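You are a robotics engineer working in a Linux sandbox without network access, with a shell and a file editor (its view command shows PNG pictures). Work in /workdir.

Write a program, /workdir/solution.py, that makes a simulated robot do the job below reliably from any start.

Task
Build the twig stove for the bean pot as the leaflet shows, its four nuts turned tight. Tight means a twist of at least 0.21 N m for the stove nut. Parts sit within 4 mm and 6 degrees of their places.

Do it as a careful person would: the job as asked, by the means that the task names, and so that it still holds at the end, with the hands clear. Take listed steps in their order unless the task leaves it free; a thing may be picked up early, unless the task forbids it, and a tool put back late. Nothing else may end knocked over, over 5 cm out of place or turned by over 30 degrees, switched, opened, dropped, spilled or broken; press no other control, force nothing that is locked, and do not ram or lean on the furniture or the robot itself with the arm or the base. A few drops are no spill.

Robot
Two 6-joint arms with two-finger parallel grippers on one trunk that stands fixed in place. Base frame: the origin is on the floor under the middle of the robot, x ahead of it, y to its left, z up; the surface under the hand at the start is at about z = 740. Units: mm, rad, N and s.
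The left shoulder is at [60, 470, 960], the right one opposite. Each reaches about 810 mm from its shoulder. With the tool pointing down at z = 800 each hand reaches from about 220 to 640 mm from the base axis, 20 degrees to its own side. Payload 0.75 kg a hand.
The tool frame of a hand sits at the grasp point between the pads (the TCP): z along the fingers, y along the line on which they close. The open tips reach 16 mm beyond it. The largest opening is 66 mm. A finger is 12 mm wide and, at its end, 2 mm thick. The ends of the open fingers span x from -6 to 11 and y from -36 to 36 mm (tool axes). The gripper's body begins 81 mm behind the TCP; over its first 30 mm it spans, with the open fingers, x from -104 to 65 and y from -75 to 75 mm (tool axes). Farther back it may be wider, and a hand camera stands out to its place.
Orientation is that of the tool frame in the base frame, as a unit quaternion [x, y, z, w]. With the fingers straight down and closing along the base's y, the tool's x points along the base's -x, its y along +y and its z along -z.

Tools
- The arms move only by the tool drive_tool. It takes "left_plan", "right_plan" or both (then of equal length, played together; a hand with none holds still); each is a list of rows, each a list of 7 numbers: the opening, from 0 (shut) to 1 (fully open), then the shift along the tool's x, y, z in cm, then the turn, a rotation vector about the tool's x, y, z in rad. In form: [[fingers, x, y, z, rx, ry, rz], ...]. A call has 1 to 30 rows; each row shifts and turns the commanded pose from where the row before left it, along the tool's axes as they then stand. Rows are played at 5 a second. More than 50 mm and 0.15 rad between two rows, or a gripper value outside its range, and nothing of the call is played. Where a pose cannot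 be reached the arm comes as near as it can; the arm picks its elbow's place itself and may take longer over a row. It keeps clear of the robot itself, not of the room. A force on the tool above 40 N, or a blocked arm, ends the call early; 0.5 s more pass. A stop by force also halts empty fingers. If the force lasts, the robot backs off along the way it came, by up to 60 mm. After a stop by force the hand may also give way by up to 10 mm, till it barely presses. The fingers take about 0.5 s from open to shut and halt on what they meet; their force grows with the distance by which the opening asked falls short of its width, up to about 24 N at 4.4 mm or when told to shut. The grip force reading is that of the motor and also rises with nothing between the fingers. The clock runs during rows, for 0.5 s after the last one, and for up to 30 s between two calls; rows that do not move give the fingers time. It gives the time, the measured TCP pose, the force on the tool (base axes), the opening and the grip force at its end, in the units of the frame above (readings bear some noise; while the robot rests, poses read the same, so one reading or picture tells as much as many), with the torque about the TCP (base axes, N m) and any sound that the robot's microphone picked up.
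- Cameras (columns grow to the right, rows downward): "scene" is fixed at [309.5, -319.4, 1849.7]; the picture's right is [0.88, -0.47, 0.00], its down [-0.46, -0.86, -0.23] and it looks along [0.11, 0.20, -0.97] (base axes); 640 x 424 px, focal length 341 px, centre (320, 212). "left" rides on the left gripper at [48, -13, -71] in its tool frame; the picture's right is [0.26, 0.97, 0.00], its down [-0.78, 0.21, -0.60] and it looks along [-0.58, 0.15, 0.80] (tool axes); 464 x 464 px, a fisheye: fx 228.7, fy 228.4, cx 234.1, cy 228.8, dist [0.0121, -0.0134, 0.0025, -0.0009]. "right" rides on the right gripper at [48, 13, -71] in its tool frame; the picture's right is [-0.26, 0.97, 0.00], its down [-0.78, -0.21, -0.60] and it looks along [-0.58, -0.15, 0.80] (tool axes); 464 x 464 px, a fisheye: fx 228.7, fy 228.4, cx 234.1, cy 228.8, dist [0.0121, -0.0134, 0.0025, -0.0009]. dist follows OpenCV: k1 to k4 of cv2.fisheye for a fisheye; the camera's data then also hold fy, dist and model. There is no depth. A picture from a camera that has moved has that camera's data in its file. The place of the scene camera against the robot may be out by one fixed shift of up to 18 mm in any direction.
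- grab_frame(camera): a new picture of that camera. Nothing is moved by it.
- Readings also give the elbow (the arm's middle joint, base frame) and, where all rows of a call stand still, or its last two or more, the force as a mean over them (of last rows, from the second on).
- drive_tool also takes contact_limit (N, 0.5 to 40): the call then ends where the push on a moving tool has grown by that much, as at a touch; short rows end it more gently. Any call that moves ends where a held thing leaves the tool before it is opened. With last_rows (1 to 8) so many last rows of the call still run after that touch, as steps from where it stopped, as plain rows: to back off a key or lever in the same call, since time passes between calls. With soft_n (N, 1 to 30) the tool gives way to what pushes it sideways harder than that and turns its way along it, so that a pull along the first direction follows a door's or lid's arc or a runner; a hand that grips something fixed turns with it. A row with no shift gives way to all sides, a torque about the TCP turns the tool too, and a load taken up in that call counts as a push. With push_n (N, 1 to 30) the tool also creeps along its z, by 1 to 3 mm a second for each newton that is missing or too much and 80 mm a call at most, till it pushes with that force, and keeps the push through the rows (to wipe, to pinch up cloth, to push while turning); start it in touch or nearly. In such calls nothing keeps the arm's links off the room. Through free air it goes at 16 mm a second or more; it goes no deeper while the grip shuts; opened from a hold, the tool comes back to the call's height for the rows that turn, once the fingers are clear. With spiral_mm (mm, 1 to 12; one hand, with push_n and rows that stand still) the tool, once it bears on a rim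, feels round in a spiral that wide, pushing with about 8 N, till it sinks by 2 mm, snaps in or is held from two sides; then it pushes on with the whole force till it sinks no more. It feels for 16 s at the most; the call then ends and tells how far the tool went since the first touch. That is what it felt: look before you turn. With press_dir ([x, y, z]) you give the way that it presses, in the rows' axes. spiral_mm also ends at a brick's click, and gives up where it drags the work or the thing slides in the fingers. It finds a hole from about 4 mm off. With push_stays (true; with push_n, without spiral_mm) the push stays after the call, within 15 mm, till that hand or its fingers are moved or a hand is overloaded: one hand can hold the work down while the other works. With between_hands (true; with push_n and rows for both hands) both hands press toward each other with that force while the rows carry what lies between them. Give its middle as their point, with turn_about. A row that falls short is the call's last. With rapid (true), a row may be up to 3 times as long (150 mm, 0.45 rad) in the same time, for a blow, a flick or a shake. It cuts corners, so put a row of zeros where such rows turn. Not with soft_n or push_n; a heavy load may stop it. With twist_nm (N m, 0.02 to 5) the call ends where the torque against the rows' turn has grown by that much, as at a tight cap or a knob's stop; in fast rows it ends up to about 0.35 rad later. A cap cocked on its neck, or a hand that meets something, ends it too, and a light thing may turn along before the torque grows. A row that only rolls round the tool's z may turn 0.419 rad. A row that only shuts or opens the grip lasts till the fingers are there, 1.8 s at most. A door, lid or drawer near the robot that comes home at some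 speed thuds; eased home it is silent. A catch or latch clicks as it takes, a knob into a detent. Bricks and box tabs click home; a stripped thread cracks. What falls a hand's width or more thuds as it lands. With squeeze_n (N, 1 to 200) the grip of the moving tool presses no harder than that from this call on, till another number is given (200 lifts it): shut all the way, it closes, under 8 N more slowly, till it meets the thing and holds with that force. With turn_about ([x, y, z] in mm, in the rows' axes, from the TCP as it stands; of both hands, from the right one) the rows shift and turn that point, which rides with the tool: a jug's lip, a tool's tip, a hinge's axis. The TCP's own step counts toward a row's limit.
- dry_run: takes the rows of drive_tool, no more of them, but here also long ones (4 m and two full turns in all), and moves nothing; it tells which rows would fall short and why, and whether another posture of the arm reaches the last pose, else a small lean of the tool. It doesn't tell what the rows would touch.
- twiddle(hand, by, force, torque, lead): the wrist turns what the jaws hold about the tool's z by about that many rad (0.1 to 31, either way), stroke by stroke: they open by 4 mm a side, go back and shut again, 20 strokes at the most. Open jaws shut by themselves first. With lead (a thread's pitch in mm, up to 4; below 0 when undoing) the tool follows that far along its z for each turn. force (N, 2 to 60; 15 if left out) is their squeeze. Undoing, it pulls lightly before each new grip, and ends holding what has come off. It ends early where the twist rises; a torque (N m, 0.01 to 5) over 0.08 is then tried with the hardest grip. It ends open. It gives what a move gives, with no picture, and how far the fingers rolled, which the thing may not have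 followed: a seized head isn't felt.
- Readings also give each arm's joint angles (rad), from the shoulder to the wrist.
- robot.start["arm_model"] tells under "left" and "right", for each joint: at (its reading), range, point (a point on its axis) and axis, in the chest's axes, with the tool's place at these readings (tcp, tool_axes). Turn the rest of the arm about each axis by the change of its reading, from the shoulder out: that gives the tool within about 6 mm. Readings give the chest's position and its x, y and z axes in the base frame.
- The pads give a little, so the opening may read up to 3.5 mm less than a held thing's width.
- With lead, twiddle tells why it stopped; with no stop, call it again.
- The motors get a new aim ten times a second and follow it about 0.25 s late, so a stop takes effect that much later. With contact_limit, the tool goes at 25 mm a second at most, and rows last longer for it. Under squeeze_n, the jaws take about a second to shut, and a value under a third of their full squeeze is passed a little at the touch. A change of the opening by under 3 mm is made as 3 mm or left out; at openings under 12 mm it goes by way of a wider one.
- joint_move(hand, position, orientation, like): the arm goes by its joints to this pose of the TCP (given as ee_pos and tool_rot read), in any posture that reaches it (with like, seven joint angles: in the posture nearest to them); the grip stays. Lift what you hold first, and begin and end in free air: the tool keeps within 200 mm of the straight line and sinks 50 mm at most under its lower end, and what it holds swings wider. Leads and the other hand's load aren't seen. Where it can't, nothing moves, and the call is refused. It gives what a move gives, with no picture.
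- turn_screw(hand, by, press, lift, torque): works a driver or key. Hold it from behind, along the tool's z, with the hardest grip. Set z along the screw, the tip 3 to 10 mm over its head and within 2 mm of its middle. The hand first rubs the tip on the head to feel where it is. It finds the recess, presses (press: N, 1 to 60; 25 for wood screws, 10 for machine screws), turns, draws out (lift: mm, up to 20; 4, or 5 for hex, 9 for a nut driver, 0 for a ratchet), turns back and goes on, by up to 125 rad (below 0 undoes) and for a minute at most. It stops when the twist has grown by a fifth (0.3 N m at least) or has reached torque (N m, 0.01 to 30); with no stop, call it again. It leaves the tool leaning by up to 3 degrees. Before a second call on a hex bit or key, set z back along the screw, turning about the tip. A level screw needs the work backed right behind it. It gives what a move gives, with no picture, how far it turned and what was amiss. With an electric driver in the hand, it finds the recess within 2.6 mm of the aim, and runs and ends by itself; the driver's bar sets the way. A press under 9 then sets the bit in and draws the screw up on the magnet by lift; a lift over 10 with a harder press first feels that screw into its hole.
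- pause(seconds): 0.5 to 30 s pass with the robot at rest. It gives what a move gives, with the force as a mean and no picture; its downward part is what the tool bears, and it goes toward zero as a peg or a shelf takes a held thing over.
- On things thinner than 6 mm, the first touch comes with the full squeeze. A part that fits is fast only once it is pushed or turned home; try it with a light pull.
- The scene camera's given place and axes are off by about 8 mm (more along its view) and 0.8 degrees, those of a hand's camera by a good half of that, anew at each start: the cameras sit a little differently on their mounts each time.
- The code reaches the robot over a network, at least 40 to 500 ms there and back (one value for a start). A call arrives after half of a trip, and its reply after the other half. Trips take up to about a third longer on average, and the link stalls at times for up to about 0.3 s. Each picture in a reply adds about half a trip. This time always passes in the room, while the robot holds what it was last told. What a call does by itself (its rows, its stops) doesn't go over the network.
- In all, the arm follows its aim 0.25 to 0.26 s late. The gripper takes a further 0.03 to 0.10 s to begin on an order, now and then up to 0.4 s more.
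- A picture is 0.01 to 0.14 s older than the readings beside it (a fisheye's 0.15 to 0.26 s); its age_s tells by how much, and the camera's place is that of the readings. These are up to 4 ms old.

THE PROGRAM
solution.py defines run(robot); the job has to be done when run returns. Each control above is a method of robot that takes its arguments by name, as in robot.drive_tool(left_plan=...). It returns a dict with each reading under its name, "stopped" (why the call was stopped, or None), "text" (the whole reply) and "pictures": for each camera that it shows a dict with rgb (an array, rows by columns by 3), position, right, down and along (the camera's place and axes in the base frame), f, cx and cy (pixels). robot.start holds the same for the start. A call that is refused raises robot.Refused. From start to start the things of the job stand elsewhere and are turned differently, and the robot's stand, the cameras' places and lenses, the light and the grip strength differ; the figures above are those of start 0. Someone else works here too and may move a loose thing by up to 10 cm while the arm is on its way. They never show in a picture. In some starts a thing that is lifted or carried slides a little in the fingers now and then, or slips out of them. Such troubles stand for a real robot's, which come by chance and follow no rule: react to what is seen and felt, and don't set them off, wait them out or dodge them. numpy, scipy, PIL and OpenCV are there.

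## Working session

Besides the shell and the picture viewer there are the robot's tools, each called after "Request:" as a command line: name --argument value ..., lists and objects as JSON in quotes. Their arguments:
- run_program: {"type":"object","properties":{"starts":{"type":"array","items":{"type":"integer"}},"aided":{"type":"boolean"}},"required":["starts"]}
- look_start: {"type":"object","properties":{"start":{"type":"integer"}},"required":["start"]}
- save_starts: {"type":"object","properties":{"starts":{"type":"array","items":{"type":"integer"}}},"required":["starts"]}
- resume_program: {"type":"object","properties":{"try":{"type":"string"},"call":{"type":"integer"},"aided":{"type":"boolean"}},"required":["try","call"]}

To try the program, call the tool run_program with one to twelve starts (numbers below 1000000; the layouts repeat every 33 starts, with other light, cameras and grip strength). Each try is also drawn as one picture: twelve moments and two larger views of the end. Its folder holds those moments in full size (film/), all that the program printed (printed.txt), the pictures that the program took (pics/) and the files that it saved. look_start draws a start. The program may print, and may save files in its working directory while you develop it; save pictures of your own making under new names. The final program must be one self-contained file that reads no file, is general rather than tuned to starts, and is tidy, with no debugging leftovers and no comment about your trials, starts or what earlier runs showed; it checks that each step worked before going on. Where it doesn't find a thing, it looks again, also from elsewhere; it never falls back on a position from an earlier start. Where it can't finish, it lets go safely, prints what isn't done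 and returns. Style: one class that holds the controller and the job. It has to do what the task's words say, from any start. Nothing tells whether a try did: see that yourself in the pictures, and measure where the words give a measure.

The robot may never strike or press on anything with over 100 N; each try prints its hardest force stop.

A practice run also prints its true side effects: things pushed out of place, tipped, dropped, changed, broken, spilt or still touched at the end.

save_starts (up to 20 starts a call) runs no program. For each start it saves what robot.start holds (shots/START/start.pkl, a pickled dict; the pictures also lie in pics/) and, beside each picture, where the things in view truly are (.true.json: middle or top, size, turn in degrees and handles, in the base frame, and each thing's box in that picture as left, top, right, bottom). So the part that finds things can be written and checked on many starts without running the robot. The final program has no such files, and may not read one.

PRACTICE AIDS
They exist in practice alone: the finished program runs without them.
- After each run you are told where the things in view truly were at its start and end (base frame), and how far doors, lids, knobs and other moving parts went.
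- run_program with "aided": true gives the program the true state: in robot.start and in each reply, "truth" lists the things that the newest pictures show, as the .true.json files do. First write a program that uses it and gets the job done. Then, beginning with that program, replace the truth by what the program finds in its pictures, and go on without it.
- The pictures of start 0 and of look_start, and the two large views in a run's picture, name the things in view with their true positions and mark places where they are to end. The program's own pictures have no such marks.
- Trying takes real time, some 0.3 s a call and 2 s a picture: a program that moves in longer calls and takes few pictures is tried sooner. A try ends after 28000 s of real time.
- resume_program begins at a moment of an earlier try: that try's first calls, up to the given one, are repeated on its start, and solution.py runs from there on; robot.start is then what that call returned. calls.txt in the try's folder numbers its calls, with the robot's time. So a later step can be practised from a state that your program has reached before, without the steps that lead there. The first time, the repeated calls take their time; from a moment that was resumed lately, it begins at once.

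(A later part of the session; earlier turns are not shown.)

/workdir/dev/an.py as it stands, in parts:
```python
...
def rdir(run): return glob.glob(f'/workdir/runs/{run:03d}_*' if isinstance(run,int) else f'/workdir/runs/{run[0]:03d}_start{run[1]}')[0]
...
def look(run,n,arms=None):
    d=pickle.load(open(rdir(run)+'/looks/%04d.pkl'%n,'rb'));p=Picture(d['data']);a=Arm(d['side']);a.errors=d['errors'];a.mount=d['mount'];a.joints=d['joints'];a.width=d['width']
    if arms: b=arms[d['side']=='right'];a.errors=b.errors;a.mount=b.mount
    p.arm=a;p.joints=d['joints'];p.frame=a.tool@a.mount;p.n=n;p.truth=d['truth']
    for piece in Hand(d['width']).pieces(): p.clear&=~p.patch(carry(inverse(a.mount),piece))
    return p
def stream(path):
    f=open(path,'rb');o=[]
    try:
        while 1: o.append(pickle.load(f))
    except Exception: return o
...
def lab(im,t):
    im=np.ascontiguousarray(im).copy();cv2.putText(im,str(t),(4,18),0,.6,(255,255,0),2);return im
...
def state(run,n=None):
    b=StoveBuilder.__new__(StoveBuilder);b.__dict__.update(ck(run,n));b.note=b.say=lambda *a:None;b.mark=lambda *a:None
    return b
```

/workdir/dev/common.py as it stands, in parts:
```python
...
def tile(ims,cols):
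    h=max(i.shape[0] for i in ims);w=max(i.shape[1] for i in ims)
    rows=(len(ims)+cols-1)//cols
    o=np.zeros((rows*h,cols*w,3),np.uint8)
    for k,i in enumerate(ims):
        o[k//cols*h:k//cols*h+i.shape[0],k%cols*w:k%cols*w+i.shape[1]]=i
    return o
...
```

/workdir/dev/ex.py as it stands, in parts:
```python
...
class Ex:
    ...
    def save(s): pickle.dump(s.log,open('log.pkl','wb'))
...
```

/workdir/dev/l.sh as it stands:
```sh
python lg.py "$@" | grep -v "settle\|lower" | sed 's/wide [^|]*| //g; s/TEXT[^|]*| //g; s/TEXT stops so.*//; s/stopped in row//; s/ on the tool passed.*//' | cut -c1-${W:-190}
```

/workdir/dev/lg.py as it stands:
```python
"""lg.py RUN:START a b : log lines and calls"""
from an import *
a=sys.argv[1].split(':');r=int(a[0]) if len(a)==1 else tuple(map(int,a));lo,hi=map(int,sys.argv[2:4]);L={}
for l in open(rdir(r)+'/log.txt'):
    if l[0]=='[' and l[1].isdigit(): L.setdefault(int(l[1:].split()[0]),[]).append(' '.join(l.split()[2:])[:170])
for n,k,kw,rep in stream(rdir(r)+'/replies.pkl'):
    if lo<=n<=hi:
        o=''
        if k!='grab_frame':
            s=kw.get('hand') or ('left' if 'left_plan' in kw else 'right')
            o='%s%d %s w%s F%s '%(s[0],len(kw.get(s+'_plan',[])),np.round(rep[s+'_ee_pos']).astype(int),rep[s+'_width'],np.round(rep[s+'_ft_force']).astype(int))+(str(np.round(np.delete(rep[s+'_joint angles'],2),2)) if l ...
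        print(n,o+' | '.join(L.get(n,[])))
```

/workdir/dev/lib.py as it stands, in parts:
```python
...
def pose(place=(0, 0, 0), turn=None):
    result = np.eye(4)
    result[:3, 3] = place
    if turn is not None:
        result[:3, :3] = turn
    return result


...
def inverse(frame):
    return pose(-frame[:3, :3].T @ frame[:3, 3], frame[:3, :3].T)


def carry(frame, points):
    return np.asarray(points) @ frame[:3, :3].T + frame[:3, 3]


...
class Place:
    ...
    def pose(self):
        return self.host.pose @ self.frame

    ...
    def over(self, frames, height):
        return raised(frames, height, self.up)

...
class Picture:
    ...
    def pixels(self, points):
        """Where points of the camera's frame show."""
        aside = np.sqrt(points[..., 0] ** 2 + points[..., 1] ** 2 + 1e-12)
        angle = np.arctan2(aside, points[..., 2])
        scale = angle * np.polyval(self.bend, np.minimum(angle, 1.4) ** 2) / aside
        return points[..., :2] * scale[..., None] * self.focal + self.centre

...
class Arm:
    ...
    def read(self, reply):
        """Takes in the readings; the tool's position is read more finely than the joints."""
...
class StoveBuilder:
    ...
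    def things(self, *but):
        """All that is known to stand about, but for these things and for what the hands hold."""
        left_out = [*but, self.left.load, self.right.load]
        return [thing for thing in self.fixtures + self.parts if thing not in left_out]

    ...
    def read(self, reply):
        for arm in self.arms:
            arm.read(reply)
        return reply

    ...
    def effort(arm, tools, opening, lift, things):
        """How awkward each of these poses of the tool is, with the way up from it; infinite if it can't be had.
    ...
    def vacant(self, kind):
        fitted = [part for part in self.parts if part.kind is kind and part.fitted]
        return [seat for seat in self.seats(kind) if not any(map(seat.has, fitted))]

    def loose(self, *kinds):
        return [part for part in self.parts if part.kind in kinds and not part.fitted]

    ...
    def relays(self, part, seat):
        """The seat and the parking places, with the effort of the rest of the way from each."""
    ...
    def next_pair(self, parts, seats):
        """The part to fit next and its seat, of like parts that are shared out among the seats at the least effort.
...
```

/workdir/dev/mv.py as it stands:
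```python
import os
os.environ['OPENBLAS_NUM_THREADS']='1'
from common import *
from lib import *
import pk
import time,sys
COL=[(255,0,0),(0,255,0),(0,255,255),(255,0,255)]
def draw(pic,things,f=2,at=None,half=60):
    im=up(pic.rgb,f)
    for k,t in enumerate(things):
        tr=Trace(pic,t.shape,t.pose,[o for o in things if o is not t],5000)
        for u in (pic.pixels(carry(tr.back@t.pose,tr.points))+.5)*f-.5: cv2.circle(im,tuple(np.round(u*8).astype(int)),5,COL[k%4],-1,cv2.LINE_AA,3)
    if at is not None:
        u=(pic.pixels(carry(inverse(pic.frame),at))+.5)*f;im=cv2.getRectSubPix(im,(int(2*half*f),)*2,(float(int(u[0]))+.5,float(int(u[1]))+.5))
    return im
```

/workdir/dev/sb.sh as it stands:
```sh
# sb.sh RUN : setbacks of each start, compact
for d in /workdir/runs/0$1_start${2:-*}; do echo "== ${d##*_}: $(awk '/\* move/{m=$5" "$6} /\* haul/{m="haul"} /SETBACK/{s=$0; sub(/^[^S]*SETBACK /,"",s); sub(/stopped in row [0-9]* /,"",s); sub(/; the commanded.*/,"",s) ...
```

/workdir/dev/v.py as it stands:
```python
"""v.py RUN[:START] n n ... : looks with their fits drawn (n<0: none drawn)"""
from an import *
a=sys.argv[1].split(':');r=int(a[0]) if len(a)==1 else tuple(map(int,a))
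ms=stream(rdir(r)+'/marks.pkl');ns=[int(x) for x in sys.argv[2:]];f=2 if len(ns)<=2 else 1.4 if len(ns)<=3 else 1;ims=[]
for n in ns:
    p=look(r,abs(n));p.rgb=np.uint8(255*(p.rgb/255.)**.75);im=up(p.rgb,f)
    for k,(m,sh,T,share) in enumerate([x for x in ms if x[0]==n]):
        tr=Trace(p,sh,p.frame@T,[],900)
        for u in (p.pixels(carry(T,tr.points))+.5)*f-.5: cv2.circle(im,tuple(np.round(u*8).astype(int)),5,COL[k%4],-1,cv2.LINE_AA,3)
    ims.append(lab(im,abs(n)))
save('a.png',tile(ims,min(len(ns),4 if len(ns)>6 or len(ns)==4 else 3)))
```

Request:
run_program --starts '[74,123,127,115,126,124,129,102]'

```text
start 74: the program ran to its end; ended at 1660 s after 864 calls; force stops 0; side effects: none; picture: runs/063_start74/film.png
truly, at the start (base frame, mm): stove base middle [418.0, -12.0, 821.0], turned -89.0 degrees; ash pan middle [239.0, 3.0, 763.0], turned 2.0 degrees; fire grate middle [350.0, 152.0, 766.0], turned -89.0 degrees; fire brick middle [463.0, -142.0, 795.0], turned 1.0 degrees; fire brick middle [463.0, -190.0, 795.0], turned 1.0 degrees; fire brick middle [464.0, -238.0, 795.0], turned 1.0 degrees; stove wall middle [460.0, -405.0, 801.0], turned 1.0 degrees; stove wall middle [460.0, -365.0, 801.0], turned 1.0 degrees; stove wall middle [460.0, -325.0, 801.0], turned 1.0 degrees; stove front middle [459.0, -285.0, 801.0], turned 1.0 degrees; stove top middle [438.0, 316.0, 771.0], turned -89.0 degrees; pot rest middle [379.0, -226.0, 774.0], turned 45.0 degrees; pot rest middle [216.0, -245.0, 762.0], turned -121.0 degrees; pot rest middle [260.0, -253.0, 774.0], turned -113.0 degrees; pot rest middle [210.0, -151.0, 762.0], turned -55.0 degrees; twig bar middle [221.0, -327.0, 764.0], turned 134.0 degrees
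truly, at the end (base frame, mm): stove base middle [418.0, -12.0, 821.0], turned -89.0 degrees; ash pan middle [443.0, -14.0, 783.0], turned -179.0 degrees; fire grate middle [442.0, -14.0, 801.0], turned -89.0 degrees; fire brick middle [500.0, -13.0, 815.0], turned -90.0 degrees; stove wall middle [516.0, -12.0, 821.0], turned -89.0 degrees; stove wall middle [442.0, -88.0, 821.0], turned -179.0 degrees; stove front middle [366.0, -13.0, 821.0], turned 91.0 degrees; stove top middle [442.0, -13.0, 881.0], turned -89.0 degrees; pot rest middle [442.0, -74.0, 884.0], turned 143.0 degrees; pot rest middle [381.0, -14.0, 884.0], turned 59.0 degrees; pot rest middle [502.0, -12.0, 884.0], turned -22.0 degrees; pot rest middle [441.0, 48.0, 884.0], turned -142.0 degrees; twig bar middle [328.0, -13.0, 790.0], turned -89.0 degrees; stove nut middle [367.0, -88.0, 882.0], turned 167.0 degrees; stove nut middle [516.0, 63.0, 882.0], turned -76.0 degrees; stove nut middle [366.0, 62.0, 882.0], turned 166.0 degrees

start 123: the program ran to its end; ended at 1862 s after 942 calls; force stops 0; side effects: none; picture: runs/063_start123/film.png
truly, at the start (base frame, mm): stove base middle [419.0, -95.0, 821.0], turned -90.0 degrees; ash pan middle [478.0, 70.0, 763.0], turned -90.0 degrees; fire grate middle [353.0, 70.0, 766.0], turned -90.0 degrees; fire brick middle [463.0, -225.0, 795.0], turned 0.0 degrees; fire brick middle [463.0, -273.0, 795.0], turned 0.0 degrees; fire brick middle [463.0, -321.0, 795.0], turned 0.0 degrees; stove wall middle [459.0, -488.0, 801.0], turned 0.0 degrees; stove wall middle [459.0, -448.0, 801.0], turned 0.0 degrees; stove wall middle [459.0, -408.0, 801.0], turned 0.0 degrees; stove front middle [458.0, -368.0, 801.0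], turned 0.0 degrees; stove top middle [442.0, 233.0, 771.0], turned -90.0 degrees; pot rest middle [263.0, -155.0, 774.0], turned -165.0 degrees; pot rest middle [252.0, -422.0, 774.0], turned 135.0 degrees; pot rest middle [210.0, -196.0, 762.0], turned 43.0 degrees; pot rest middle [380.0, -563.0, 762.0], turned -13.0 degrees; twig bar middle [341.0, -347.0, 770.0], turned -107.0 degrees
truly, at the end (base frame, mm): stove base middle [357.0, -86.0, 821.0], turned -89.0 degrees; ash pan middle [380.0, -85.0, 783.0], turned -89.0 degrees; fire grate middle [379.0, -85.0, 801.0], turned 91.0 degrees; fire brick middle [380.0, -26.0, 815.0], turned -180.0 degrees; fire brick middle [438.0, -85.0, 815.0], turned -89.0 degrees; fire brick middle [381.0, -145.0, 815.0], turned 1.0 degrees; stove wall middle [381.0, -160.0, 821.0], turned -179.0 degrees; stove front middle [305.0, -88.0, 821.0], turned -88.0 degrees; stove top middle [382.0, -87.0, 881.0], turned 91.0 degrees; pot rest middle [442.0, -86.0, 884.0], turned -21.0 degrees; pot rest middle [321.0, -89.0, 884.0], turned 135.0 degrees; pot rest middle [384.0, -147.0, 884.0], turned 137.0 degrees; pot rest middle [380.0, -27.0, 884.0], turned -99.0 degrees; twig bar middle [267.0, -88.0, 790.0], turned 91.0 degrees; stove nut middle [303.0, -12.0, 882.0], turned -106.0 degrees; stove nut middle [457.0, -159.0, 882.0], turned -1.0 degrees

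start 127: the program ran to its end; ended at 2483 s after 1113 calls; force stops 0; side effects: none; picture: runs/063_start127/film.png
truly, at the start (base frame, mm): stove base middle [558.0, 21.0, 821.0], turned -92.0 degrees; ash pan middle [621.0, 184.0, 763.0], turned -92.0 degrees; fire grate middle [496.0, 187.0, 766.0], turned -92.0 degrees; fire brick middle [598.0, -111.0, 795.0], turned -2.0 degrees; fire brick middle [596.0, -159.0, 795.0], turned -2.0 degrees; fire brick middle [595.0, -207.0, 795.0], turned -2.0 degrees; stove wall middle [585.0, -373.0, 801.0], turned -2.0 degrees; stove wall middle [586.0, -333.0, 801.0], turned -2.0 degrees; stove wall middle [587.0, -293.0, 801.0], turned -2.0 degrees; stove front middle [589.0, -253.0, 801.0], turned -2.0 degrees; stove top middle [591.0, 348.0, 771.0], turned -92.0 degrees; pot rest middle [516.0, -137.0, 774.0], turned -151.0 degrees; pot rest middle [396.0, -2.0, 774.0], turned -82.0 degrees; pot rest middle [666.0, -121.0, 774.0], turned 162.0 degrees; pot rest middle [471.0, -320.0, 774.0], turned 63.0 degrees; twig bar middle [521.0, -402.0, 770.0], turned -11.0 degrees
truly, at the end (base frame, mm): stove base middle [470.0, 41.0, 821.0], turned -90.0 degrees; ash pan middle [494.0, 42.0, 783.0], turned -89.0 degrees; fire grate middle [494.0, 42.0, 801.0], turned -90.0 degrees; fire brick middle [492.0, 100.0, 815.0], turned -179.0 degrees; fire brick middle [493.0, -18.0, 815.0], turned 0.0 degrees; fire brick middle [551.0, 43.0, 815.0], turned 90.0 degrees; stove wall middle [492.0, 116.0, 821.0], turned -180.0 degrees; stove wall middle [493.0, -33.0, 821.0], turned 0.0 degrees; stove front middle [417.0, 40.0, 821.0], turned 90.0 degrees; stove top middle [492.0, 40.0,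 881.0], turned -90.0 degrees; pot rest middle [491.0, 100.0, 884.0], turned -76.0 degrees; pot rest middle [492.0, -22.0, 884.0], turned 153.0 degrees; pot rest middle [552.0, 40.0, 884.0], turned -176.0 degrees; pot rest middle [430.0, 39.0, 884.0], turned -26.0 degrees; twig bar middle [380.0, 40.0, 790.0], turned 90.0 degrees; stove nut middle [417.0, 116.0, 882.0], turned -55.0 degrees

start 115: the program crashed; ended at 1004 s after 575 calls; force stops 0; side effects: stove nut1 is still touched; picture: runs/063_start115/film.png
truly, at the start (base frame, mm): stove base middle [469.0, -58.0, 821.0], turned -90.0 degrees; ash pan middle [527.0, 107.0, 763.0], turned -90.0 degrees; fire grate middle [420.0, 121.0, 766.0], turned 85.0 degrees; fire brick middle [512.0, -188.0, 795.0], turned 0.0 degrees; fire brick middle [512.0, -236.0, 795.0], turned 0.0 degrees; fire brick middle [512.0, -284.0, 795.0], turned 0.0 degrees; stove wall middle [507.0, -451.0, 801.0], turned 0.0 degrees; stove wall middle [507.0, -411.0, 801.0], turned 0.0 degrees; stove wall middle [507.0, -371.0, 801.0], turned 0.0 degrees; stove front middle [507.0, -331.0, 801.0], turned 0.0 degrees; stove top middle [492.0, 270.0, 771.0], turned -90.0 degrees; pot rest middle [623.0, -234.0, 750.0], turned -95.0 degrees; pot rest middle [312.0, -289.0, 774.0], turned 121.0 degrees; pot rest middle [263.0, -431.0, 762.0], turned 156.0 degrees; pot rest middle [400.0, -229.0, 774.0], turned 134.0 degrees; twig bar middle [308.0, -450.0, 770.0], turned -62.0 degrees
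truly, at the end (base frame, mm): stove base middle [416.0, -52.0, 821.0], turned -88.0 degrees; ash pan middle [439.0, -52.0, 783.0], turned -88.0 degrees; fire grate middle [440.0, -52.0, 801.0], turned 92.0 degrees; fire brick middle [437.0, 9.0, 815.0], turned 3.0 degrees; fire brick middle [499.0, -48.0, 815.0], turned -88.0 degrees; fire brick middle [443.0, -110.0, 815.0], turned -178.0 degrees; stove wall middle [437.0, 24.0, 821.0], turned -178.0 degrees; stove wall middle [443.0, -125.0, 821.0], turned 2.0 degrees; stove wall middle [514.0, -48.0, 821.0], turned -88.0 degrees; stove front middle [364.0, -55.0, 821.0], turned -88.0 degrees; stove top middle [438.0, -52.0, 881.0], turned -87.0 degrees; pot rest middle [623.0, -234.0, 750.0], turned -95.0 degrees; pot rest middle [312.0, -289.0, 774.0], turned 121.0 degrees; pot rest middle [263.0, -431.0, 762.0], turned 156.0 degrees; pot rest middle [400.0, -229.0, 774.0], turned 134.0 degrees; twig bar middle [308.0, -450.0, 770.0], turned -62.0 degrees
/workdir/dev/lib.py:1199: RuntimeWarning: invalid value encountered in sqrt
  excess = norm(wrists[:, :2]) - np.sqrt(reach ** 2 - wrists[:, 2] ** 2)
Traceback (most recent call last):
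  File "solution.py", line 8, in run
    try: Dev(robot).build()
         ~~~~~~~~~~~~~~~~^^
  File "/workdir/dev/lib.py", line 2371, in build
    self.persist(self.finish, 4)
    ~~~~~~~~~~~~^^^^^^^^^^^^^^^^
  File "/workdir/dev/lib.py", line 2344, in persist
    self.recover()
    ~~~~~~~~~~~~^^
  File "/workdir/dev/lib.py", line 2331, in recover
    self.let_go(arm)
    ~~~~~~~~~~~^^^^^
  File "/workdir/dev/lib.py", line 2057, in let_go
    self.withdraw(arm)
    ~~~~~~~~~~~~~^^^^^
  File "/workdir/dev/lib.py", line 2047, in withdraw
    self.play(arm, self.pace(arm, arm.rise(arm.target, arm.tool_at(arm.target)[2, 3] + 38), 8), rest=1)
                   ~~~~~~~~~^^^^^^^^^^^^^^^^^^^^^^^^^^^^^^^^^^^^^^^^^^^^^^^^^^^^^^^^^^^^^^^^^^
  File "/workdir/dev/lib.py", line 1400, in pace
    count = int(np.ceil(lengths[-1] / stride))
ValueError: cannot convert float NaN to integer

start 126: the program ran to its end; ended at 1884 s after 884 calls; force stops 0; side effects: none; picture: runs/063_start126/film.png
truly, at the start (base frame, mm): stove base middle [418.0, -58.0, 821.0], turned -90.0 degrees; ash pan middle [477.0, 107.0, 763.0], turned -90.0 degrees; fire grate middle [352.0, 107.0, 766.0], turned -90.0 degrees; fire brick middle [462.0, -188.0, 795.0], turned 0.0 degrees; fire brick middle [462.0, -236.0, 795.0], turned 0.0 degrees; fire brick middle [462.0, -284.0, 795.0], turned 0.0 degrees; stove wall middle [457.0, -451.0, 801.0], turned 0.0 degrees; stove wall middle [457.0, -411.0, 801.0], turned 0.0 degrees; stove wall middle [457.0, -371.0, 801.0], turned 0.0 degrees; stove front middle [457.0, -331.0, 801.0], turned 0.0 degrees; stove top middle [442.0, 270.0, 771.0], turned -90.0 degrees; pot rest middle [353.0, -462.0, 774.0], turned -126.0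 degrees; pot rest middle [243.0, -301.0, 774.0], turned -125.0 degrees; pot rest middle [298.0, -194.0, 777.0], turned 102.0 degrees; pot rest middle [209.0, -26.0, 762.0], turned 35.0 degrees; twig bar middle [234.0, -448.0, 758.0], turned -10.0 degrees
truly, at the end (base frame, mm): stove base middle [419.0, -59.0, 821.0], turned -89.0 degrees; ash pan middle [441.0, -58.0, 783.0], turned 0.0 degrees; fire grate middle [441.0, -59.0, 801.0], turned -90.0 degrees; fire brick middle [501.0, -57.0, 815.0], turned 90.0 degrees; fire brick middle [442.0, 0.0, 815.0], turned 180.0 degrees; fire brick middle [442.0, -118.0, 815.0], turned -180.0 degrees; stove wall middle [442.0, 16.0, 821.0], turned -179.0 degrees; stove wall middle [443.0, -134.0, 821.0], turned -179.0 degrees; stove front middle [368.0, -60.0, 821.0], turned 91.0 degrees; stove top middle [443.0, -59.0, 881.0], turned 91.0 degrees; pot rest middle [444.0, -119.0, 884.0], turned 38.0 degrees; pot rest middle [504.0, -58.0, 884.0], turned 111.0 degrees; pot rest middle [382.0, -60.0, 884.0], turned -169.0 degrees; pot rest middle [441.0, 3.0, 884.0], turned 147.0 degrees; twig bar middle [330.0, -60.0, 790.0], turned 90.0 degrees; stove nut middle [517.0, 17.0, 882.0], turned 99.0 degrees

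start 124: the program ran to its end; ended at 2555 s after 1199 calls; force stops 1, the hardest at 41 N; side effects: none; picture: runs/063_start124/film.png
truly, at the start (base frame, mm): stove base middle [458.0, -53.0, 821.0], turned -90.0 degrees; ash pan middle [545.0, 109.0, 763.0], turned 0.0 degrees; fire grate middle [390.0, 111.0, 766.0], turned -90.0 degrees; fire brick middle [502.0, -183.0, 795.0], turned 0.0 degrees; fire brick middle [502.0, -231.0, 795.0], turned 0.0 degrees; fire brick middle [503.0, -279.0, 795.0], turned 0.0 degrees; stove wall middle [499.0, -446.0, 801.0], turned 0.0 degrees; stove wall middle [498.0, -406.0, 801.0], turned 0.0 degrees; stove wall middle [498.0, -366.0, 801.0], turned 0.0 degrees; stove front middle [498.0, -326.0, 801.0], turned 0.0 degrees; stove top middle [479.0, 275.0, 771.0], turned -90.0 degrees; pot rest middle [408.0, -419.0, 774.0], turned -11.0 degrees; pot rest middle [254.0, -326.0, 762.0], turned -179.0 degrees; pot rest middle [313.0, -438.0, 774.0], turned 47.0 degrees; pot rest middle [402.0, -249.0, 762.0], turned 103.0 degrees; twig bar middle [296.0, -286.0, 770.0], turned 92.0 degrees
truly, at the end (base frame, mm): stove base middle [421.0, -45.0, 821.0], turned -89.0 degrees; ash pan middle [444.0, -45.0, 783.0], turned 1.0 degrees; fire grate middle [445.0, -46.0, 801.0], turned -89.0 degrees; fire brick middle [503.0, -43.0, 815.0], turned 92.0 degrees; fire brick middle [445.0, -104.0, 815.0], turned 1.0 degrees; stove wall middle [443.0, 30.0, 821.0], turned -179.0 degrees; stove wall middle [445.0, -119.0, 821.0], turned -179.0 degrees; stove wall middle [519.0, -43.0, 821.0], turned -89.0 degrees; stove front middle [369.0, -47.0, 821.0], turned -89.0 degrees; stove top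 middle [446.0, -46.0, 881.0], turned -89.0 degrees; pot rest middle [384.0, -48.0, 884.0], turned 7.0 degrees; pot rest middle [445.0, 15.0, 884.0], turned 38.0 degrees; pot rest middle [506.0, -45.0, 884.0], turned 141.0 degrees; pot rest middle [447.0, -107.0, 884.0], turned -166.0 degrees; twig bar middle [297.0, -410.0, 758.0], turned 89.0 degrees; stove nut middle [517.0, 32.0, 882.0], turned 179.0 degrees

start 129: the program ran to its end; ended at 1853 s after 952 calls; force stops 0; side effects: none; picture: runs/063_start129/film.png
truly, at the start (base frame, mm): stove base middle [419.0, -58.0, 821.0], turned -90.0 degrees; ash pan middle [477.0, 107.0, 763.0], turned -90.0 degrees; fire grate middle [352.0, 107.0, 766.0], turned -90.0 degrees; fire brick middle [462.0, -188.0, 795.0], turned 0.0 degrees; fire brick middle [462.0, -236.0, 795.0], turned 0.0 degrees; fire brick middle [462.0, -284.0, 795.0], turned 0.0 degrees; stove wall middle [457.0, -451.0, 801.0], turned 0.0 degrees; stove wall middle [457.0, -411.0, 801.0], turned 0.0 degrees; stove wall middle [457.0, -371.0, 801.0], turned 0.0 degrees; stove front middle [457.0, -331.0, 801.0], turned 0.0 degrees; stove top middle [442.0, 270.0, 771.0], turned -90.0 degrees; pot rest middle [537.0, -180.0, 774.0], turned 152.0 degrees; pot rest middle [493.0, -489.0, 762.0], turned -40.0 degrees; pot rest middle [284.0, -75.0, 774.0], turned 91.0 degrees; pot rest middle [341.0, -499.0, 762.0], turned 109.0 degrees; twig bar middle [211.0, -402.0, 758.0], turned 89.0 degrees
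truly, at the end (base frame, mm): stove base middle [419.0, -58.0, 821.0], turned -90.0 degrees; ash pan middle [440.0, -57.0, 783.0], turned 0.0 degrees; fire grate middle [439.0, -57.0, 801.0], turned -90.0 degrees; fire brick middle [500.0, -58.0, 815.0], turned 90.0 degrees; fire brick middle [443.0, -117.0, 815.0], turned 0.0 degrees; stove wall middle [441.0, 17.0, 821.0], turned -180.0 degrees; stove wall middle [442.0, -133.0, 821.0], turned -180.0 degrees; stove front middle [367.0, -59.0, 821.0], turned -90.0 degrees; stove top middle [444.0, -59.0, 881.0], turned 90.0 degrees; pot rest middle [505.0, -60.0, 884.0], turned 106.0 degrees; pot rest middle [444.0, -120.0, 884.0], turned 105.0 degrees; pot rest middle [444.0, 1.0, 884.0], turned 56.0 degrees; pot rest middle [382.0, -60.0, 884.0], turned 24.0 degrees; twig bar middle [329.0, -58.0, 790.0], turned -90.0 degrees; stove nut middle [367.0, -133.0, 882.0], turned -104.0 degrees; stove nut middle [367.0, 17.0, 882.0], turned 173.0 degrees

start 102: the program ran to its end; ended at 1758 s after 905 calls; force stops 0; side effects: none; picture: runs/063_start102/film.png
truly, at the start (base frame, mm): stove base middle [419.0, -58.0, 821.0], turned -90.0 degrees; ash pan middle [477.0, 107.0, 763.0], turned -90.0 degrees; fire grate middle [352.0, 107.0, 766.0], turned -90.0 degrees; fire brick middle [462.0, -188.0, 795.0], turned 0.0 degrees; fire brick middle [462.0, -236.0, 795.0], turned 0.0 degrees; fire brick middle [462.0, -284.0, 795.0], turned 0.0 degrees; stove wall middle [457.0, -451.0, 801.0], turned 0.0 degrees; stove wall middle [457.0, -411.0, 801.0], turned 0.0 degrees; stove wall middle [457.0, -371.0, 801.0], turned 0.0 degrees; stove front middle [457.0, -331.0, 801.0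], turned 0.0 degrees; stove top middle [442.0, 270.0, 771.0], turned -90.0 degrees; pot rest middle [355.0, -171.0, 774.0], turned 176.0 degrees; pot rest middle [338.0, -506.0, 749.0], turned -170.0 degrees; pot rest middle [215.0, -172.0, 762.0], turned 117.0 degrees; pot rest middle [215.0, -409.0, 762.0], turned 107.0 degrees; twig bar middle [360.0, -240.0, 770.0], turned -109.0 degrees
truly, at the end (base frame, mm): stove base middle [419.0, -58.0, 821.0], turned -90.0 degrees; ash pan middle [443.0, -58.0, 783.0], turned -90.0 degrees; fire grate middle [444.0, -59.0, 801.0], turned -90.0 degrees; fire brick middle [502.0, -59.0, 815.0], turned -90.0 degrees; fire brick middle [443.0, -116.0, 815.0], turned 0.0 degrees; stove wall middle [517.0, -57.0, 821.0], turned -90.0 degrees; stove wall middle [442.0, 17.0, 821.0], turned -180.0 degrees; stove wall middle [443.0, -133.0, 821.0], turned 180.0 degrees; stove front middle [368.0, -59.0, 821.0], turned -90.0 degrees; stove top middle [444.0, -60.0, 881.0], turned 0.0 degrees; pot rest middle [505.0, -60.0, 884.0], turned 85.0 degrees; pot rest middle [384.0, -60.0, 884.0], turned -36.0 degrees; pot rest middle [444.0, -121.0, 884.0], turned 26.0 degrees; pot rest middle [444.0, 1.0, 884.0], turned -20.0 degrees; twig bar middle [330.0, -58.0, 790.0], turned 90.0 degrees; stove nut middle [367.0, 17.0, 882.0], turned -118.0 degrees
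```

```bash
cd /workdir/dev; sh sb.sh 63 | cut -c1-1500
```

```text
== start102:  fitted 19/19
== start115: [96] haul: (right hand): arm was blocked|[120] haul: (right hand): arm was blocked|[540] nut: nut does not go into its place|[550] nut: nut can't be put down as it is held|[553] nut: nut can't be put down as it is held|[556] nut: nut can't be put down as it is held|[559] nut: nut can't be put down as it is held|[562] nut: nut can't be put down as it is held|[565] nut: nut can't be put down as it is held|[568] nut: nut can't be put down as it is held|[571] nut: nut can't be put down as it is held|[574] nut: nut can't be put down as it is held|[574] nut: nut can't be put down as it is held| fitted 10/19
== start123: [115] pot rest: (right hand): arm was blocked|[134] haul: (right hand): arm was blocked|[156] haul: (right hand): arm was blocked| fitted 19/19
== start124: [123] nut: (right hand): arm was blocked|[462] top: (left hand): force|[955] twig bar: twig bar can't be put down as it is held|[989] twig bar: twig bar has slid in fingers|[1075] twig bar: twig bar does not go into its place|[1116] twig bar: twig bar has slid in fingers|[1164] twig bar: is not where it was|[1179] twig bar: twig bar has slid in fingers|[1182] twig bar: twig bar can't be put down as it is held|[1185] twig bar: twig bar can't be put down as it is held|[1188] twig bar: twig bar can't be put down as it is held|[1191] twig bar: twig bar can't be put down as it is held|[1191] twig bar: twig bar can't be put down as it is held| fitted 18/19
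== start126: [543] nut: nut is not where it was| fitted 19/19
== start127: [165] ash pan: ash pan is not where it was put|[599] front: a fire brick leaned inward|[822] nut: fingers did not get nut on its stud| fitted 19/19
== start129: [337] front: front has slid in fingers|[784] nut: a pose was out of reach| fitted 19/19
== start74: [783] twig bar: twig bar is not where it was|[798] twig bar: a pose was out of reach| fitted 19/19
```

```bash
cd /workdir/dev; W=230 sh l.sh 63:115 485 552 | cut -c1-230
```

```text
486 l1 [355 229 772] w26.2 F[-2  1  1] gripped 26.2 27 0.0 33.1
487 l7 [355 227 789] w26.2 F[ 0  0 -6] 
488 hold 26.2 0.87 259 1.39 [-0.3 0.1 -0. 0. -0.6 -0.4] | put 0.0 8
489 l0 [356 227 790] w26.2 F[ 1  0 -6] 
490 l26 [364  22 922] w26.2 F[-7 11 -2] CHECKPOINT hover | joints [-0.98 0.73 0.91 0.01 1.51 -1.87]
491 hold 26.2 0.75 257 1.64 [-0.4 0.2 0.3 0.1 0.3 -0.4] | drift 0.75 1588.48 3.64 [-1.9 0.3 0.3 0.1 -0.2 0.7]
494 hold 26.2 0.73 259 0.44 [-0.4 0.3 0.4 0. 0.2 -0.4] | drift 0.71 1492.24 3.5 [-1.8 -0.1 0.4 -0.1 -0.2 0.6]
500 l29 [365  22 908] w25.9 F[ 3 -2  3] rubbed [-1.87 -0.58 -5.1 ] [ 2.7 -2.3 2.7]
501 hold 25.9 0.67 259 21.1 [-0.3 0.2 0.1 -0.1 -2. -0.4] | drift 0.71 1462.63 3.82 [-1.7 0.1 0.3 -0.1 -0.3 0.6] | in 0 15.17 1.99 [-1.62 0.99 -0.32]
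504 hold 25.9 0.73 257 0.49 [-0.3 0.1 0.2 -0.1 -2.4 -0.4] | drift 0.73 1474.21 3.62 [-2. 0.2 -0.5 0. -0.2 0.6]
510 l29 [361  20 909] w25.9 F[-5  8 -2] rubbed [ 2.2 1.67 -6.28] [-5.4 7.9 -1.8]
511 hold 25.9 0.75 261 2.9 [-0.3 0.2 0.1 -0.2 -3.2 -0.4] | drift 0.71 1387.06 3.43 [-2.1 0.6 0.5 -0.1 -0.2 0.6] | in 1 16.01 2.94 [-0.11 0.61 0.05]
513 hold 25.9 0.74 267 0.47 [-0.3 0.2 0.1 -0.3 -3.8 -0.4] | drift 0.74 1491.2 3.53 [-2. -0.3 0.5 -0.1 -0.2 0.6]
519 l29 [362  21 908] w25.9 F[ 3 -3  2] rubbed [ 0.98 0.69 -5.94] [ 2.6 -3.1 1.8]
520 hold 25.9 0.72 263 0.4 [-0.3 0.2 -0. -0.3 -3.9 -0.4] | drift 0.71 1394.69 3.85 [-2. -0.1 0.2 -0.2 -0.2 0.6] | in 2 16.07 1.34 [0.31 0.36 0.03]
524 hold 25.9 0.72 261 0.9 [-0.3 0.2 0. -0.5 -3.9 -0.4] | drift 0.74 1478.81 3.73 [-1.7 -0.4 1. -0.2 -0.2 0.6]
530 l29 [363  20 908] w25.9 F[ 2 -3  2] rubbed [ 0.49 1.8 -5.88] [ 2.4 -3. 2.3]
531 hold 25.9 0.73 255 1.31 [-0.3 0.2 0. -0.6 -4.4 -0.4] | drift 0.71 1422.09 3.14 [-1.8 0. 0.2 -0.2 -0.2 0.6] | in 3 15.96 2.5 [0.18 0.76 0.05]
533 hold 25.9 0.72 267 0.3 [-0.2 0.2 -0.1 -0.6 -4.4 -0.4] | drift 0.73 1537.45 3.8 [-1.8 -0.2 0.4 -0.1 -0.2 0.6]
539 l29 [363  22 908] w25.9 F[-3  4 -1] rubbed [-0. 0.21 -6.11] [-3. 4.4 -0.9]
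540 hold 25.9 0.73 261 0.09 [-0.2 0.2 -0.1 -0.7 -4.4 -0.4] | drift 0.72 1431.32 3.62 [-1.9 0.2 0.2 -0.1 -0.2 0.6] | in 4 16.11 0.84 [0.69 0.25 0.05] | SETBACK the stove nut does not go into its place
541 l3 [364  19 912] w25.9 F[ 4 -6 -2] 
542 l9 [364  21 946] w25.9 F[ 2  0 -5] 
543 l0 [364  22 947] w25.9 F[ 2 -2 -5] 
544 l15 [354 461 962] w25.9 F[7 0 0] 
545 r0 [ 362 -446  968] w65.9 F[-2  0  0] 
546 r15 [ 395  -63 1053] w65.9 F[-6 -7 -3] 
547 drift 0.77 1482.66 1.28 [-0.8 2.1 -0.4 0.2 0.1 -0. ]
548 r0 [ 395  -63 1053] w65.9 F[-6 -8 -4] 
549 r13 [ 425 -136 1040] w65.9 F[9 6 1] 
550 drift 0.74 2108.76 1.95 [-2. -1.4 -0.4 -0.3 0. 0. ] | * base 0.65 3206.73 [-1.6 -0.6 -0. 0.1 -0.2 0.6] | put inf None | SETBACK the stove nut can't be put down as it is held
551 r3 [ 425 -136 1040] w65.9 F[6 3 0] 
552 r9 [ 424 -137 1079] w65.9 F[ 2  2 -4] 
```

```bash
cd /workdir/dev; W=230 sh l.sh 63:115 470 485 | cut -c1-230; python v.py 63:115 -483 488 -494 -501 -540 -547 2>&1 | tail -1; ls ../runs/063_start115/looks | awk '$1>"0470" && $1<"0490"'
```

```text
472 hold 3.8 0.69 2049 0.26 [-0.4 0.1 0.3 -3.3 1.5 -2.3] | drift 0.0 0.0 0.0 [ 0. 0. 0. -0. -0. 0.] | drift 0.83 537.67 6.62 [-0.8 1.3 -0.2 0.2 -0.4 0.1] | in 0 9.48 0.74 [ 0.38 -1.52 -0.28]
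473 l5 [397 -47 894] w3.8 F[ 11 -14 -10] 
476 hold 3.8 0.73 2005 0.13 [-0.4 0.1 0.3 -3.1 1.5 -2.1] | drift 0.0 0.0 0.0 [ 0. 0. 0. -0. -0. 0.] | drift 0.86 599.93 4.98 [-0.2 1.8 -0.1 -0. -0.4 0. ] | down 0 0.57 2.46 [-0.23 -0.13 -0.36] | * inserted stove top 0 0.57 2.46
477 l1 [397 -47 888] w14.7 F[ 3 -6  2] 
478 l9 [398 -48 929] w14.7 F[ 1 -2 -5] 
479 drift 0.6 227.89 2.66 [-1.3 0.2 -2.1 -0.4 0.3 0.2] | drift 0.81 1206.36 2.52 [ 0. 1.4 -0.2 0.2 -0.1 -0.1] | * seated stove top 0.72 3.23 [-2.1 -0.2 -0.3 -0.1 -0.2 0.5] | CHECKPOINT fitted stove top | * move stove nut 0.37 left
480 l0 [398 -48 931] w14.7 F[  8 -11  -1] 
481 l30 [355 231 798] w44.8 F[ 0 -1  4] 
482 again stove nut 0.82 306.0 0.83 [ 0.5 -0.2 1.3 0.1 -0.9 0.3]
FileNotFoundError: [Errno 2] No such file or directory: '/workdir/runs/063_start115/looks/0483.pkl'
0472.pkl
0476.pkl
0479.pkl
0482.pkl
0488.pkl
```

```bash
cd /workdir/dev; cat zz.py; python - <<'E'
from an import *
r=(63,115);ims=[]
for n,c,k in ((482,(225,160),60),(488,(232,190),70),(494,(232,170),70),(501,(232,170),70),(540,(232,170),70)):
    p=look(r,n);g=np.uint8(255*(p.rgb/255.)**.7)
    ims.append(lab(cv2.resize(cv2.getRectSubPix(g,(2*k,2*k),c),(560,560),interpolation=cv2.INTER_CUBIC),n))
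b=state(r,490);p=look(r,547);u=p.pixels(carry(inverse(p.frame),(364,21,885)))
ims.append(lab(cv2.resize(cv2.getRectSubPix(p.rgb,(140,140),tuple(map(float,u))),(560,560),interpolation=cv2.INTER_CUBIC),547))
save('a.png',tile(ims,3))
E
```

```text
"""zz.py RUN:START:n:K ... : crops round the K-th fit of each look"""
from an import *
A=[];B=[];S=220
for a in sys.argv[1:]:
    *r,n,K=map(int,a.split(':'));r=tuple(r);p=look(r,n);m,sh,T,share=[x for x in stream(rdir(r)+'/marks.pkl') if x[0]==n][K]
    u=p.pixels(carry(T,Trace(p,sh,p.frame@T,[],900).points));c=(u.min(0)+u.max(0))/2;h=(u.max(0)-u.min(0)).max()/2+18;f=S/2/h
    M=np.array([[f,0,S/2-f*c[0]],[0,f,S/2-f*c[1]]]);im=cv2.warpAffine(np.uint8(255*(p.rgb/255.)**.75),M,(S,S),flags=cv2.INTER_CUBIC);A.append(lab(im,n))
    for v in (u-c)*f+S/2: cv2.circle(im,tuple(np.round(v*8).astype(int)),5,COL[0],-1,cv2.LINE_AA,3)
    B.append(lab(im,round(share,2)))
save('a.png',tile(A+B,len(A)));print('drawn')
```

View /workdir/view/a.png

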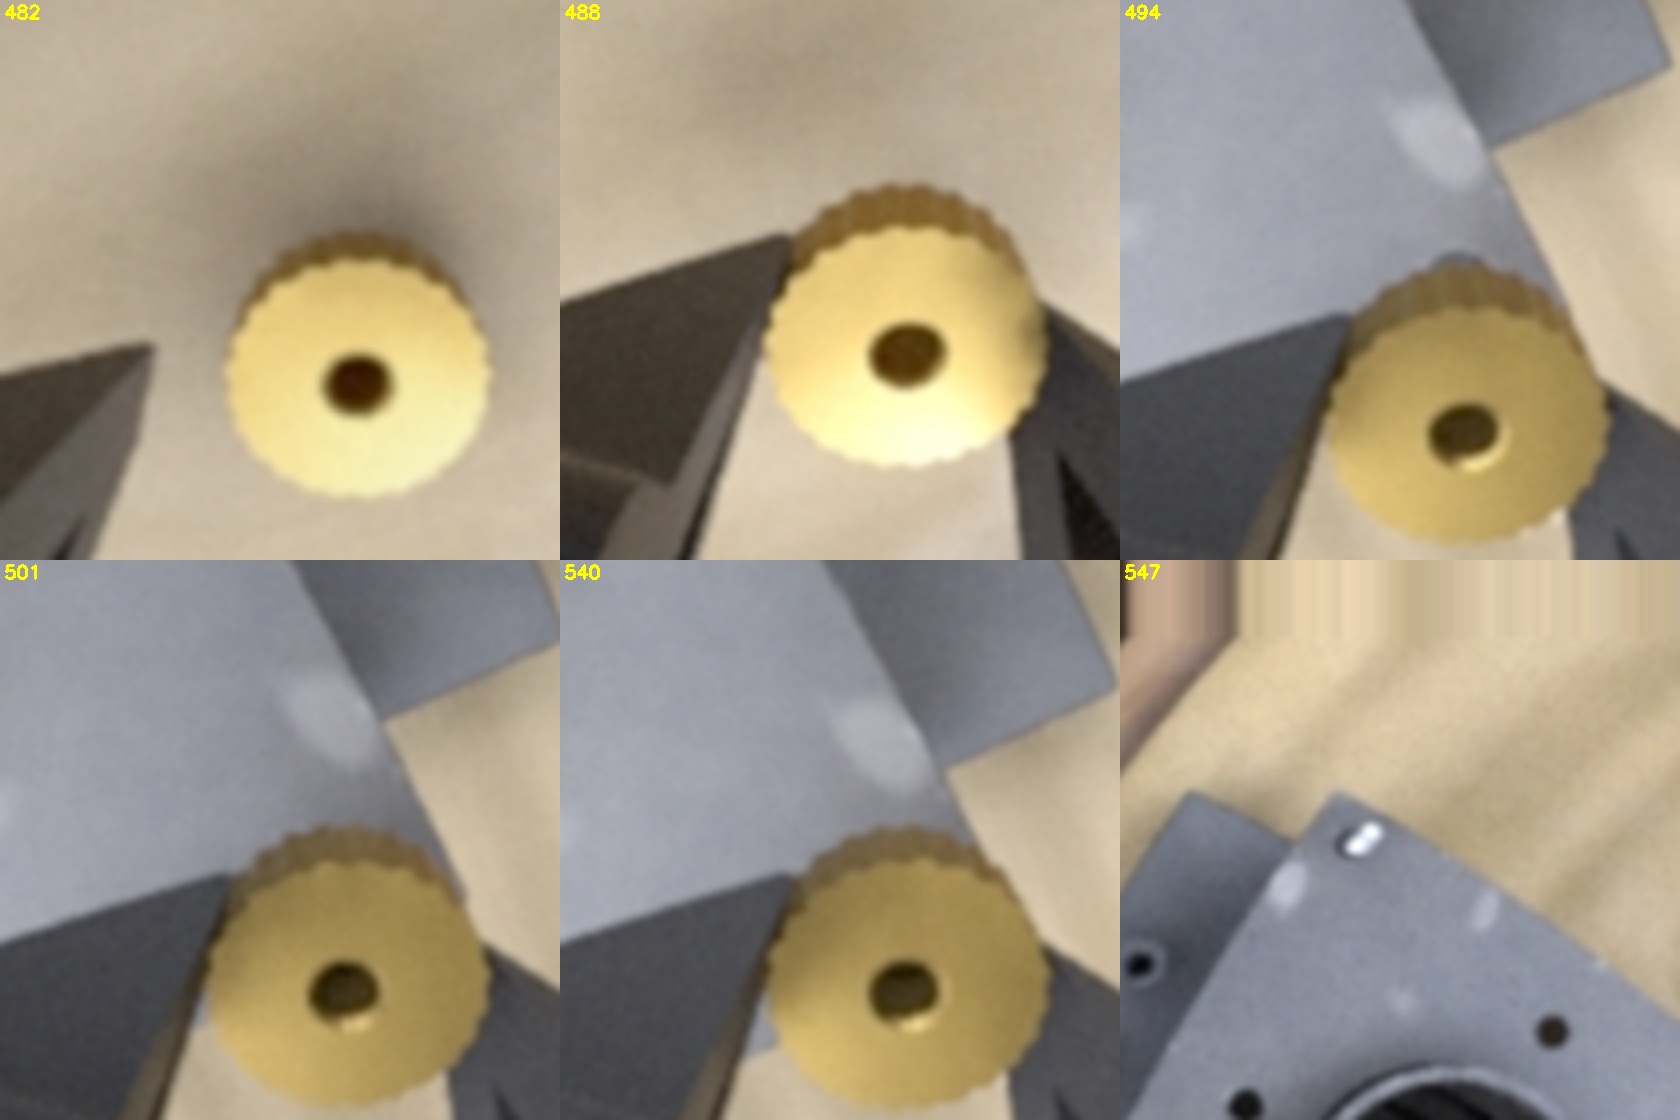

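```bash
cd /workdir/dev; cat > /tmp/e.py <<'E'
from an import *
r=(63,115);b=state(r,490);reps={n:rep for n,k,kw,rep in stream(rdir(r)+'/replies.pkl')}
arm=b.left;part=arm.load
m=[x for x in stream(rdir(r)+'/marks.pkl') if x[0]==540][0]
arm.hold=arm.mount@m[2];b.read(reps[549]);print(part.middle,b.step.name)
p,seat=b.next_pair(b.loose(NUTS),b.vacant(NUTS));print(p is part,p.middle,seat.pose[:3,3])
places=b.relays(p,seat);print(len(places),[round(x.onward,1) for x in places])
for pl in places[:12]:
    tools=pl.over(pl.pose,pl.fall)@NUTS.folds@inverse(arm.hold)
    print(pl.pose[:3,3].round(),pl.pose[2,2].round(2),b.effort(arm,tools,36,10,b.things()).min())
E
timeout 300 python - < /tmp/e.py; W=230 sh l.sh 63:124 940 1075 | grep -v "^[0-9]* [lr][0-9]* \[.*\] *$" | cut -c1-250
```

```text
[350.19 455.9  949.59] stove nut
True [350.19 455.9  949.59] [ 361.78 -134.82  874.32]
41 [np.float64(0.0), np.float64(4.3), np.float64(4.4), np.float64(4.3), np.float64(4.5), np.float64(5.5), np.float64(4.4), np.float64(5.2), np.float64(6.6), np.float64(11.5), np.float64(4.6), np.float64(6.1), np.float64(4.3), np.float64(6.4), np.float64(12.6), np.float64(4.4), np.float64(9.8), np.float64(9.7), np.float64(4.3), np.float64(4.3), np.float64(4.4), np.float64(4.3), np.float64(6.4), np.float64(4.3), np.float64(7.7), np.float64(4.3), np.float64(6.4), np.float64(4.7), np.float64(7.6), np.float64(16.1), np.float64(6.6), np.float64(4.9), np.float64(4.3), np.float64(4.5), np.float64(18.4), np.float64(6.5), np.float64(7.6), np.float64(6.8), np.float64(4.4), np.float64(4.3), np.float64(4.3)]
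[ 362. -135.  874.] 1.0 inf
[379. 207. 766.] -0.0 inf
[ 290. -167.  765.] -0.0 inf
[317. 344. 766.] -0.0 inf
[ 401. -193.  765.] -0.0 inf
[293.  97. 765.] -0.0 inf
[374. 205. 766.] 0.0 inf
[ 284. -177.  765.] 0.0 inf
[288.  95. 765.] 0.0 inf
[ 396. -187.  765.] 0.0 inf
[312. 342. 766.] 0.0 inf
[ 282. -183.  765.] 0.0 inf
943 hold 17.8 0.86 92 0.57 [ 2.2 -0. -0.5 -0. 3.2 0.1] | drift 0.62 1307.95 5.33 [-1.4 -0.2 -3.6 -0.7 0. 0.6] | in 0 2.6 1.05 [0.19 0.1 0.27] | * inserted pot rest 0 2.6 1.05
946 drift 0.64 1365.28 5.08 [-1.3 -1.8 -4.3 -0.7 0.2 0.4] | * seated pot rest 0.83 0.93 [ 0.2 -1.5 0.8 -1.2 -0.3 -0. ] | CHECKPOINT fitted pot rest | * move twig bar 0.67 right 1
950 again twig bar 0.87 262.0 35.28 [-1.1 -4.1 -1. -8.9 0.1 -0.2]
953 r1 [ 300 -286  790] w57.2 F[0 0 5] gripped 57.2 57.4 0.0 26.9
955 hold 57.2 0.89 275 50.21 [ 0. -0.2 -1.2 0.3 8.2 0.3] | put inf None | SETBACK the twig bar can't be put down as it is held
958 r0 [ 296 -286  849] w57.2 F[-2  0 -6] put 3.73 0.0
961 hold 57.2 0.78 286 2.58 [-0.4 -0.2 -0.5 0.2 9.1 0.4] | drift 0.64 2856.3 9.67 [-1.3 -1.1 1.7 0.4 -0. 0.1]
963 hold 57.2 0.76 283 1.3 [-0.6 -0.3 -0.2 0.3 9.2 0.5] | drift 0.66 2803.77 14.07 [-1.1 -1. 2.6 0.5 -0.1 0. ]
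970 hold 57.2 0.74 251 1.37 [-0.9 -0.3 0.3 0.3 8.9 0.4] | drift 0.69 2669.66 11.57 [-2.4 -0.7 1.4 0.3 -0.2 0.3] | in 0 6.64 0.37 [-0.47 -0.04 0.25]
974 hold 57.2 0.72 252 0.4 [-0.7 -0.3 0. 0.3 9.1 0.4] | drift 0.68 2665.8 14.17 [-1.2 -0.7 3.8 0.7 -0.1 0.1] | down 0 1.05 1.17 [ 0.33 -0.08 -0.23] | * inserted twig bar 0 1.05 1.17
977 again twig bar 0.83 244.0 2.43 [-4.9 8. -0.9 -5.2 0.1 0.2] | * move twig bar 1.11 right 1
980 again twig bar 0.77 270.0 1.62 [ 0.6 1.4 -0. 1.8 -0.5 0.3]
983 r1 [ 332 -412  790] w57.1 F[2 3 6] gripped 57.1 57.4 0.0 27.2
985 hold 57.1 0.85 270 4.17 [3.2 0.1 1.2 0.5 1.5 0.4] | put 0.11 1
989 hold 57.1 0.94 278 10.47 [ -5.3 -0.3 -17.1 -4.4 -9.7 -3.1] | drift 0.76 1022.29 1.55 [-2.1 1.2 1.2 0.1 -0.1 0.2] | SETBACK the twig bar has slid in the fingers
997 drift 0.74 2329.11 2.99 [-2.7 0.6 0.4 -0.2 -0. -0.2]
1000 drift 0.69 1951.99 8.02 [-2.7 2.8 0.4 -0.4 -0.1 0.3] | * base 0.62 2165.88 [ 2. -1.7 -0.4 0.1 0.3 0. ] | put 5.93 1
1005 hold 57.1 0.82 272 20.09 [ -5.8 -0.2 -16.1 -4.5 -14.6 -3.1] | drift 0.68 937.36 8.1 [-3.6 2.4 1.2 0.7 -0.5 0.3]
1008 hold 57.1 0.89 257 9.63 [ 0.4 0. -16.9 0.2 -11.1 -0.3] | drift 0.76 1554.27 5.72 [-4.3 2.8 1.1 0.5 -0.1 0.3]
1015 hold 57.2 0.83 253 36.59 [ 3.1 -0. -17.5 0.5 -9.6 -0.7] | drift 0.72 1754.13 6.39 [-4. 2.6 1.6 0.2 -0.4 0.1] | in 0 16.31 6.8 [-1.1 2.01 -0.12]
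1020 hold 57.2 0.76 254 0.56 [ 3.2 -0. -17.6 0.5 -8.8 -0.7] | drift 0.69 1598.5 6.41 [-3.8 2.7 1.8 0.3 -0.4 0.2]
1027 hold 57.2 0.85 252 6.7 [ 3. -0. -16.9 0.7 -9.2 -1. ] | drift 0.7 1750.76 6.84 [-4.1 3. 1.4 0.3 -0.4 0.2] | in 1 12.9 5.89 [-0.39 0.69 0.32]
1032 hold 57.2 0.87 253 6.54 [ 3.2 0. -17.6 0.7 -6.5 -0.9] | drift 0.69 1571.72 6.38 [-3.8 2.8 1.5 0.4 -0.4 0.2]
1039 hold 57.2 0.84 251 30.58 [ 2.1 -0. -15.3 0.8 -8.2 -1.1] | drift 0.69 1803.23 5.65 [-4.5 2.4 0.6 0.3 -0.2 0.2] | in 2 11.38 5.04 [-0.26 -0.98 0.47]
1042 hold 57.2 0.83 251 0.36 [ 2.1 -0. -15.2 0.8 -8.7 -1.1] | drift 0.67 1625.67 7.36 [-3.7 2.5 1.7 0.3 -0.5 0.2]
1050 hold 57.2 0.87 252 1.18 [ 1.9 -0. -14.7 0.8 -9. -1.1] | drift 0.64 1886.88 6.81 [-4.4 2.6 1.5 0.2 -0.3 0.2] | in 3 9.96 4.17 [-0.65 0.47 -0.24]
1055 hold 57.2 0.87 254 1.03 [ 1.8 -0. -14.3 0.8 -9.4 -1.1] | drift 0.71 1821.22 7.52 [-4.3 2.9 1.6 0.2 -0.4 0.2] | down 3 9.18 2.99 [-0.32 0.08 0.34]
1060 hold 57.2 0.83 254 0.17 [ 1.8 -0. -14.2 0.9 -9.3 -1.1] | drift 0.67 1832.41 6.21 [-4.5 2.2 1.1 0.4 -0.2 0.2]
1069 hold 57.2 0.85 253 0.51 [ 1.7 -0. -14. 0.8 -9.5 -1. ] | drift 0.7 1778.28 6.43 [-4.2 2.4 1.4 0.3 -0.3 0.1] | in 4 8.95 2.96 [-0.4 0.2 0.32]
1075 hold 57.2 0.87 250 0.23 [ 1.6 -0. -13.8 0.8 -9.6 -1. ] | drift 0.67 1782.82 6.99 [-4.2 2.7 1.7 0.2 -0.4 0.2] | down 4 8.39 2.0 [-0.32 0.22 0.52] | SETBACK the twig bar does not go into its place
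```

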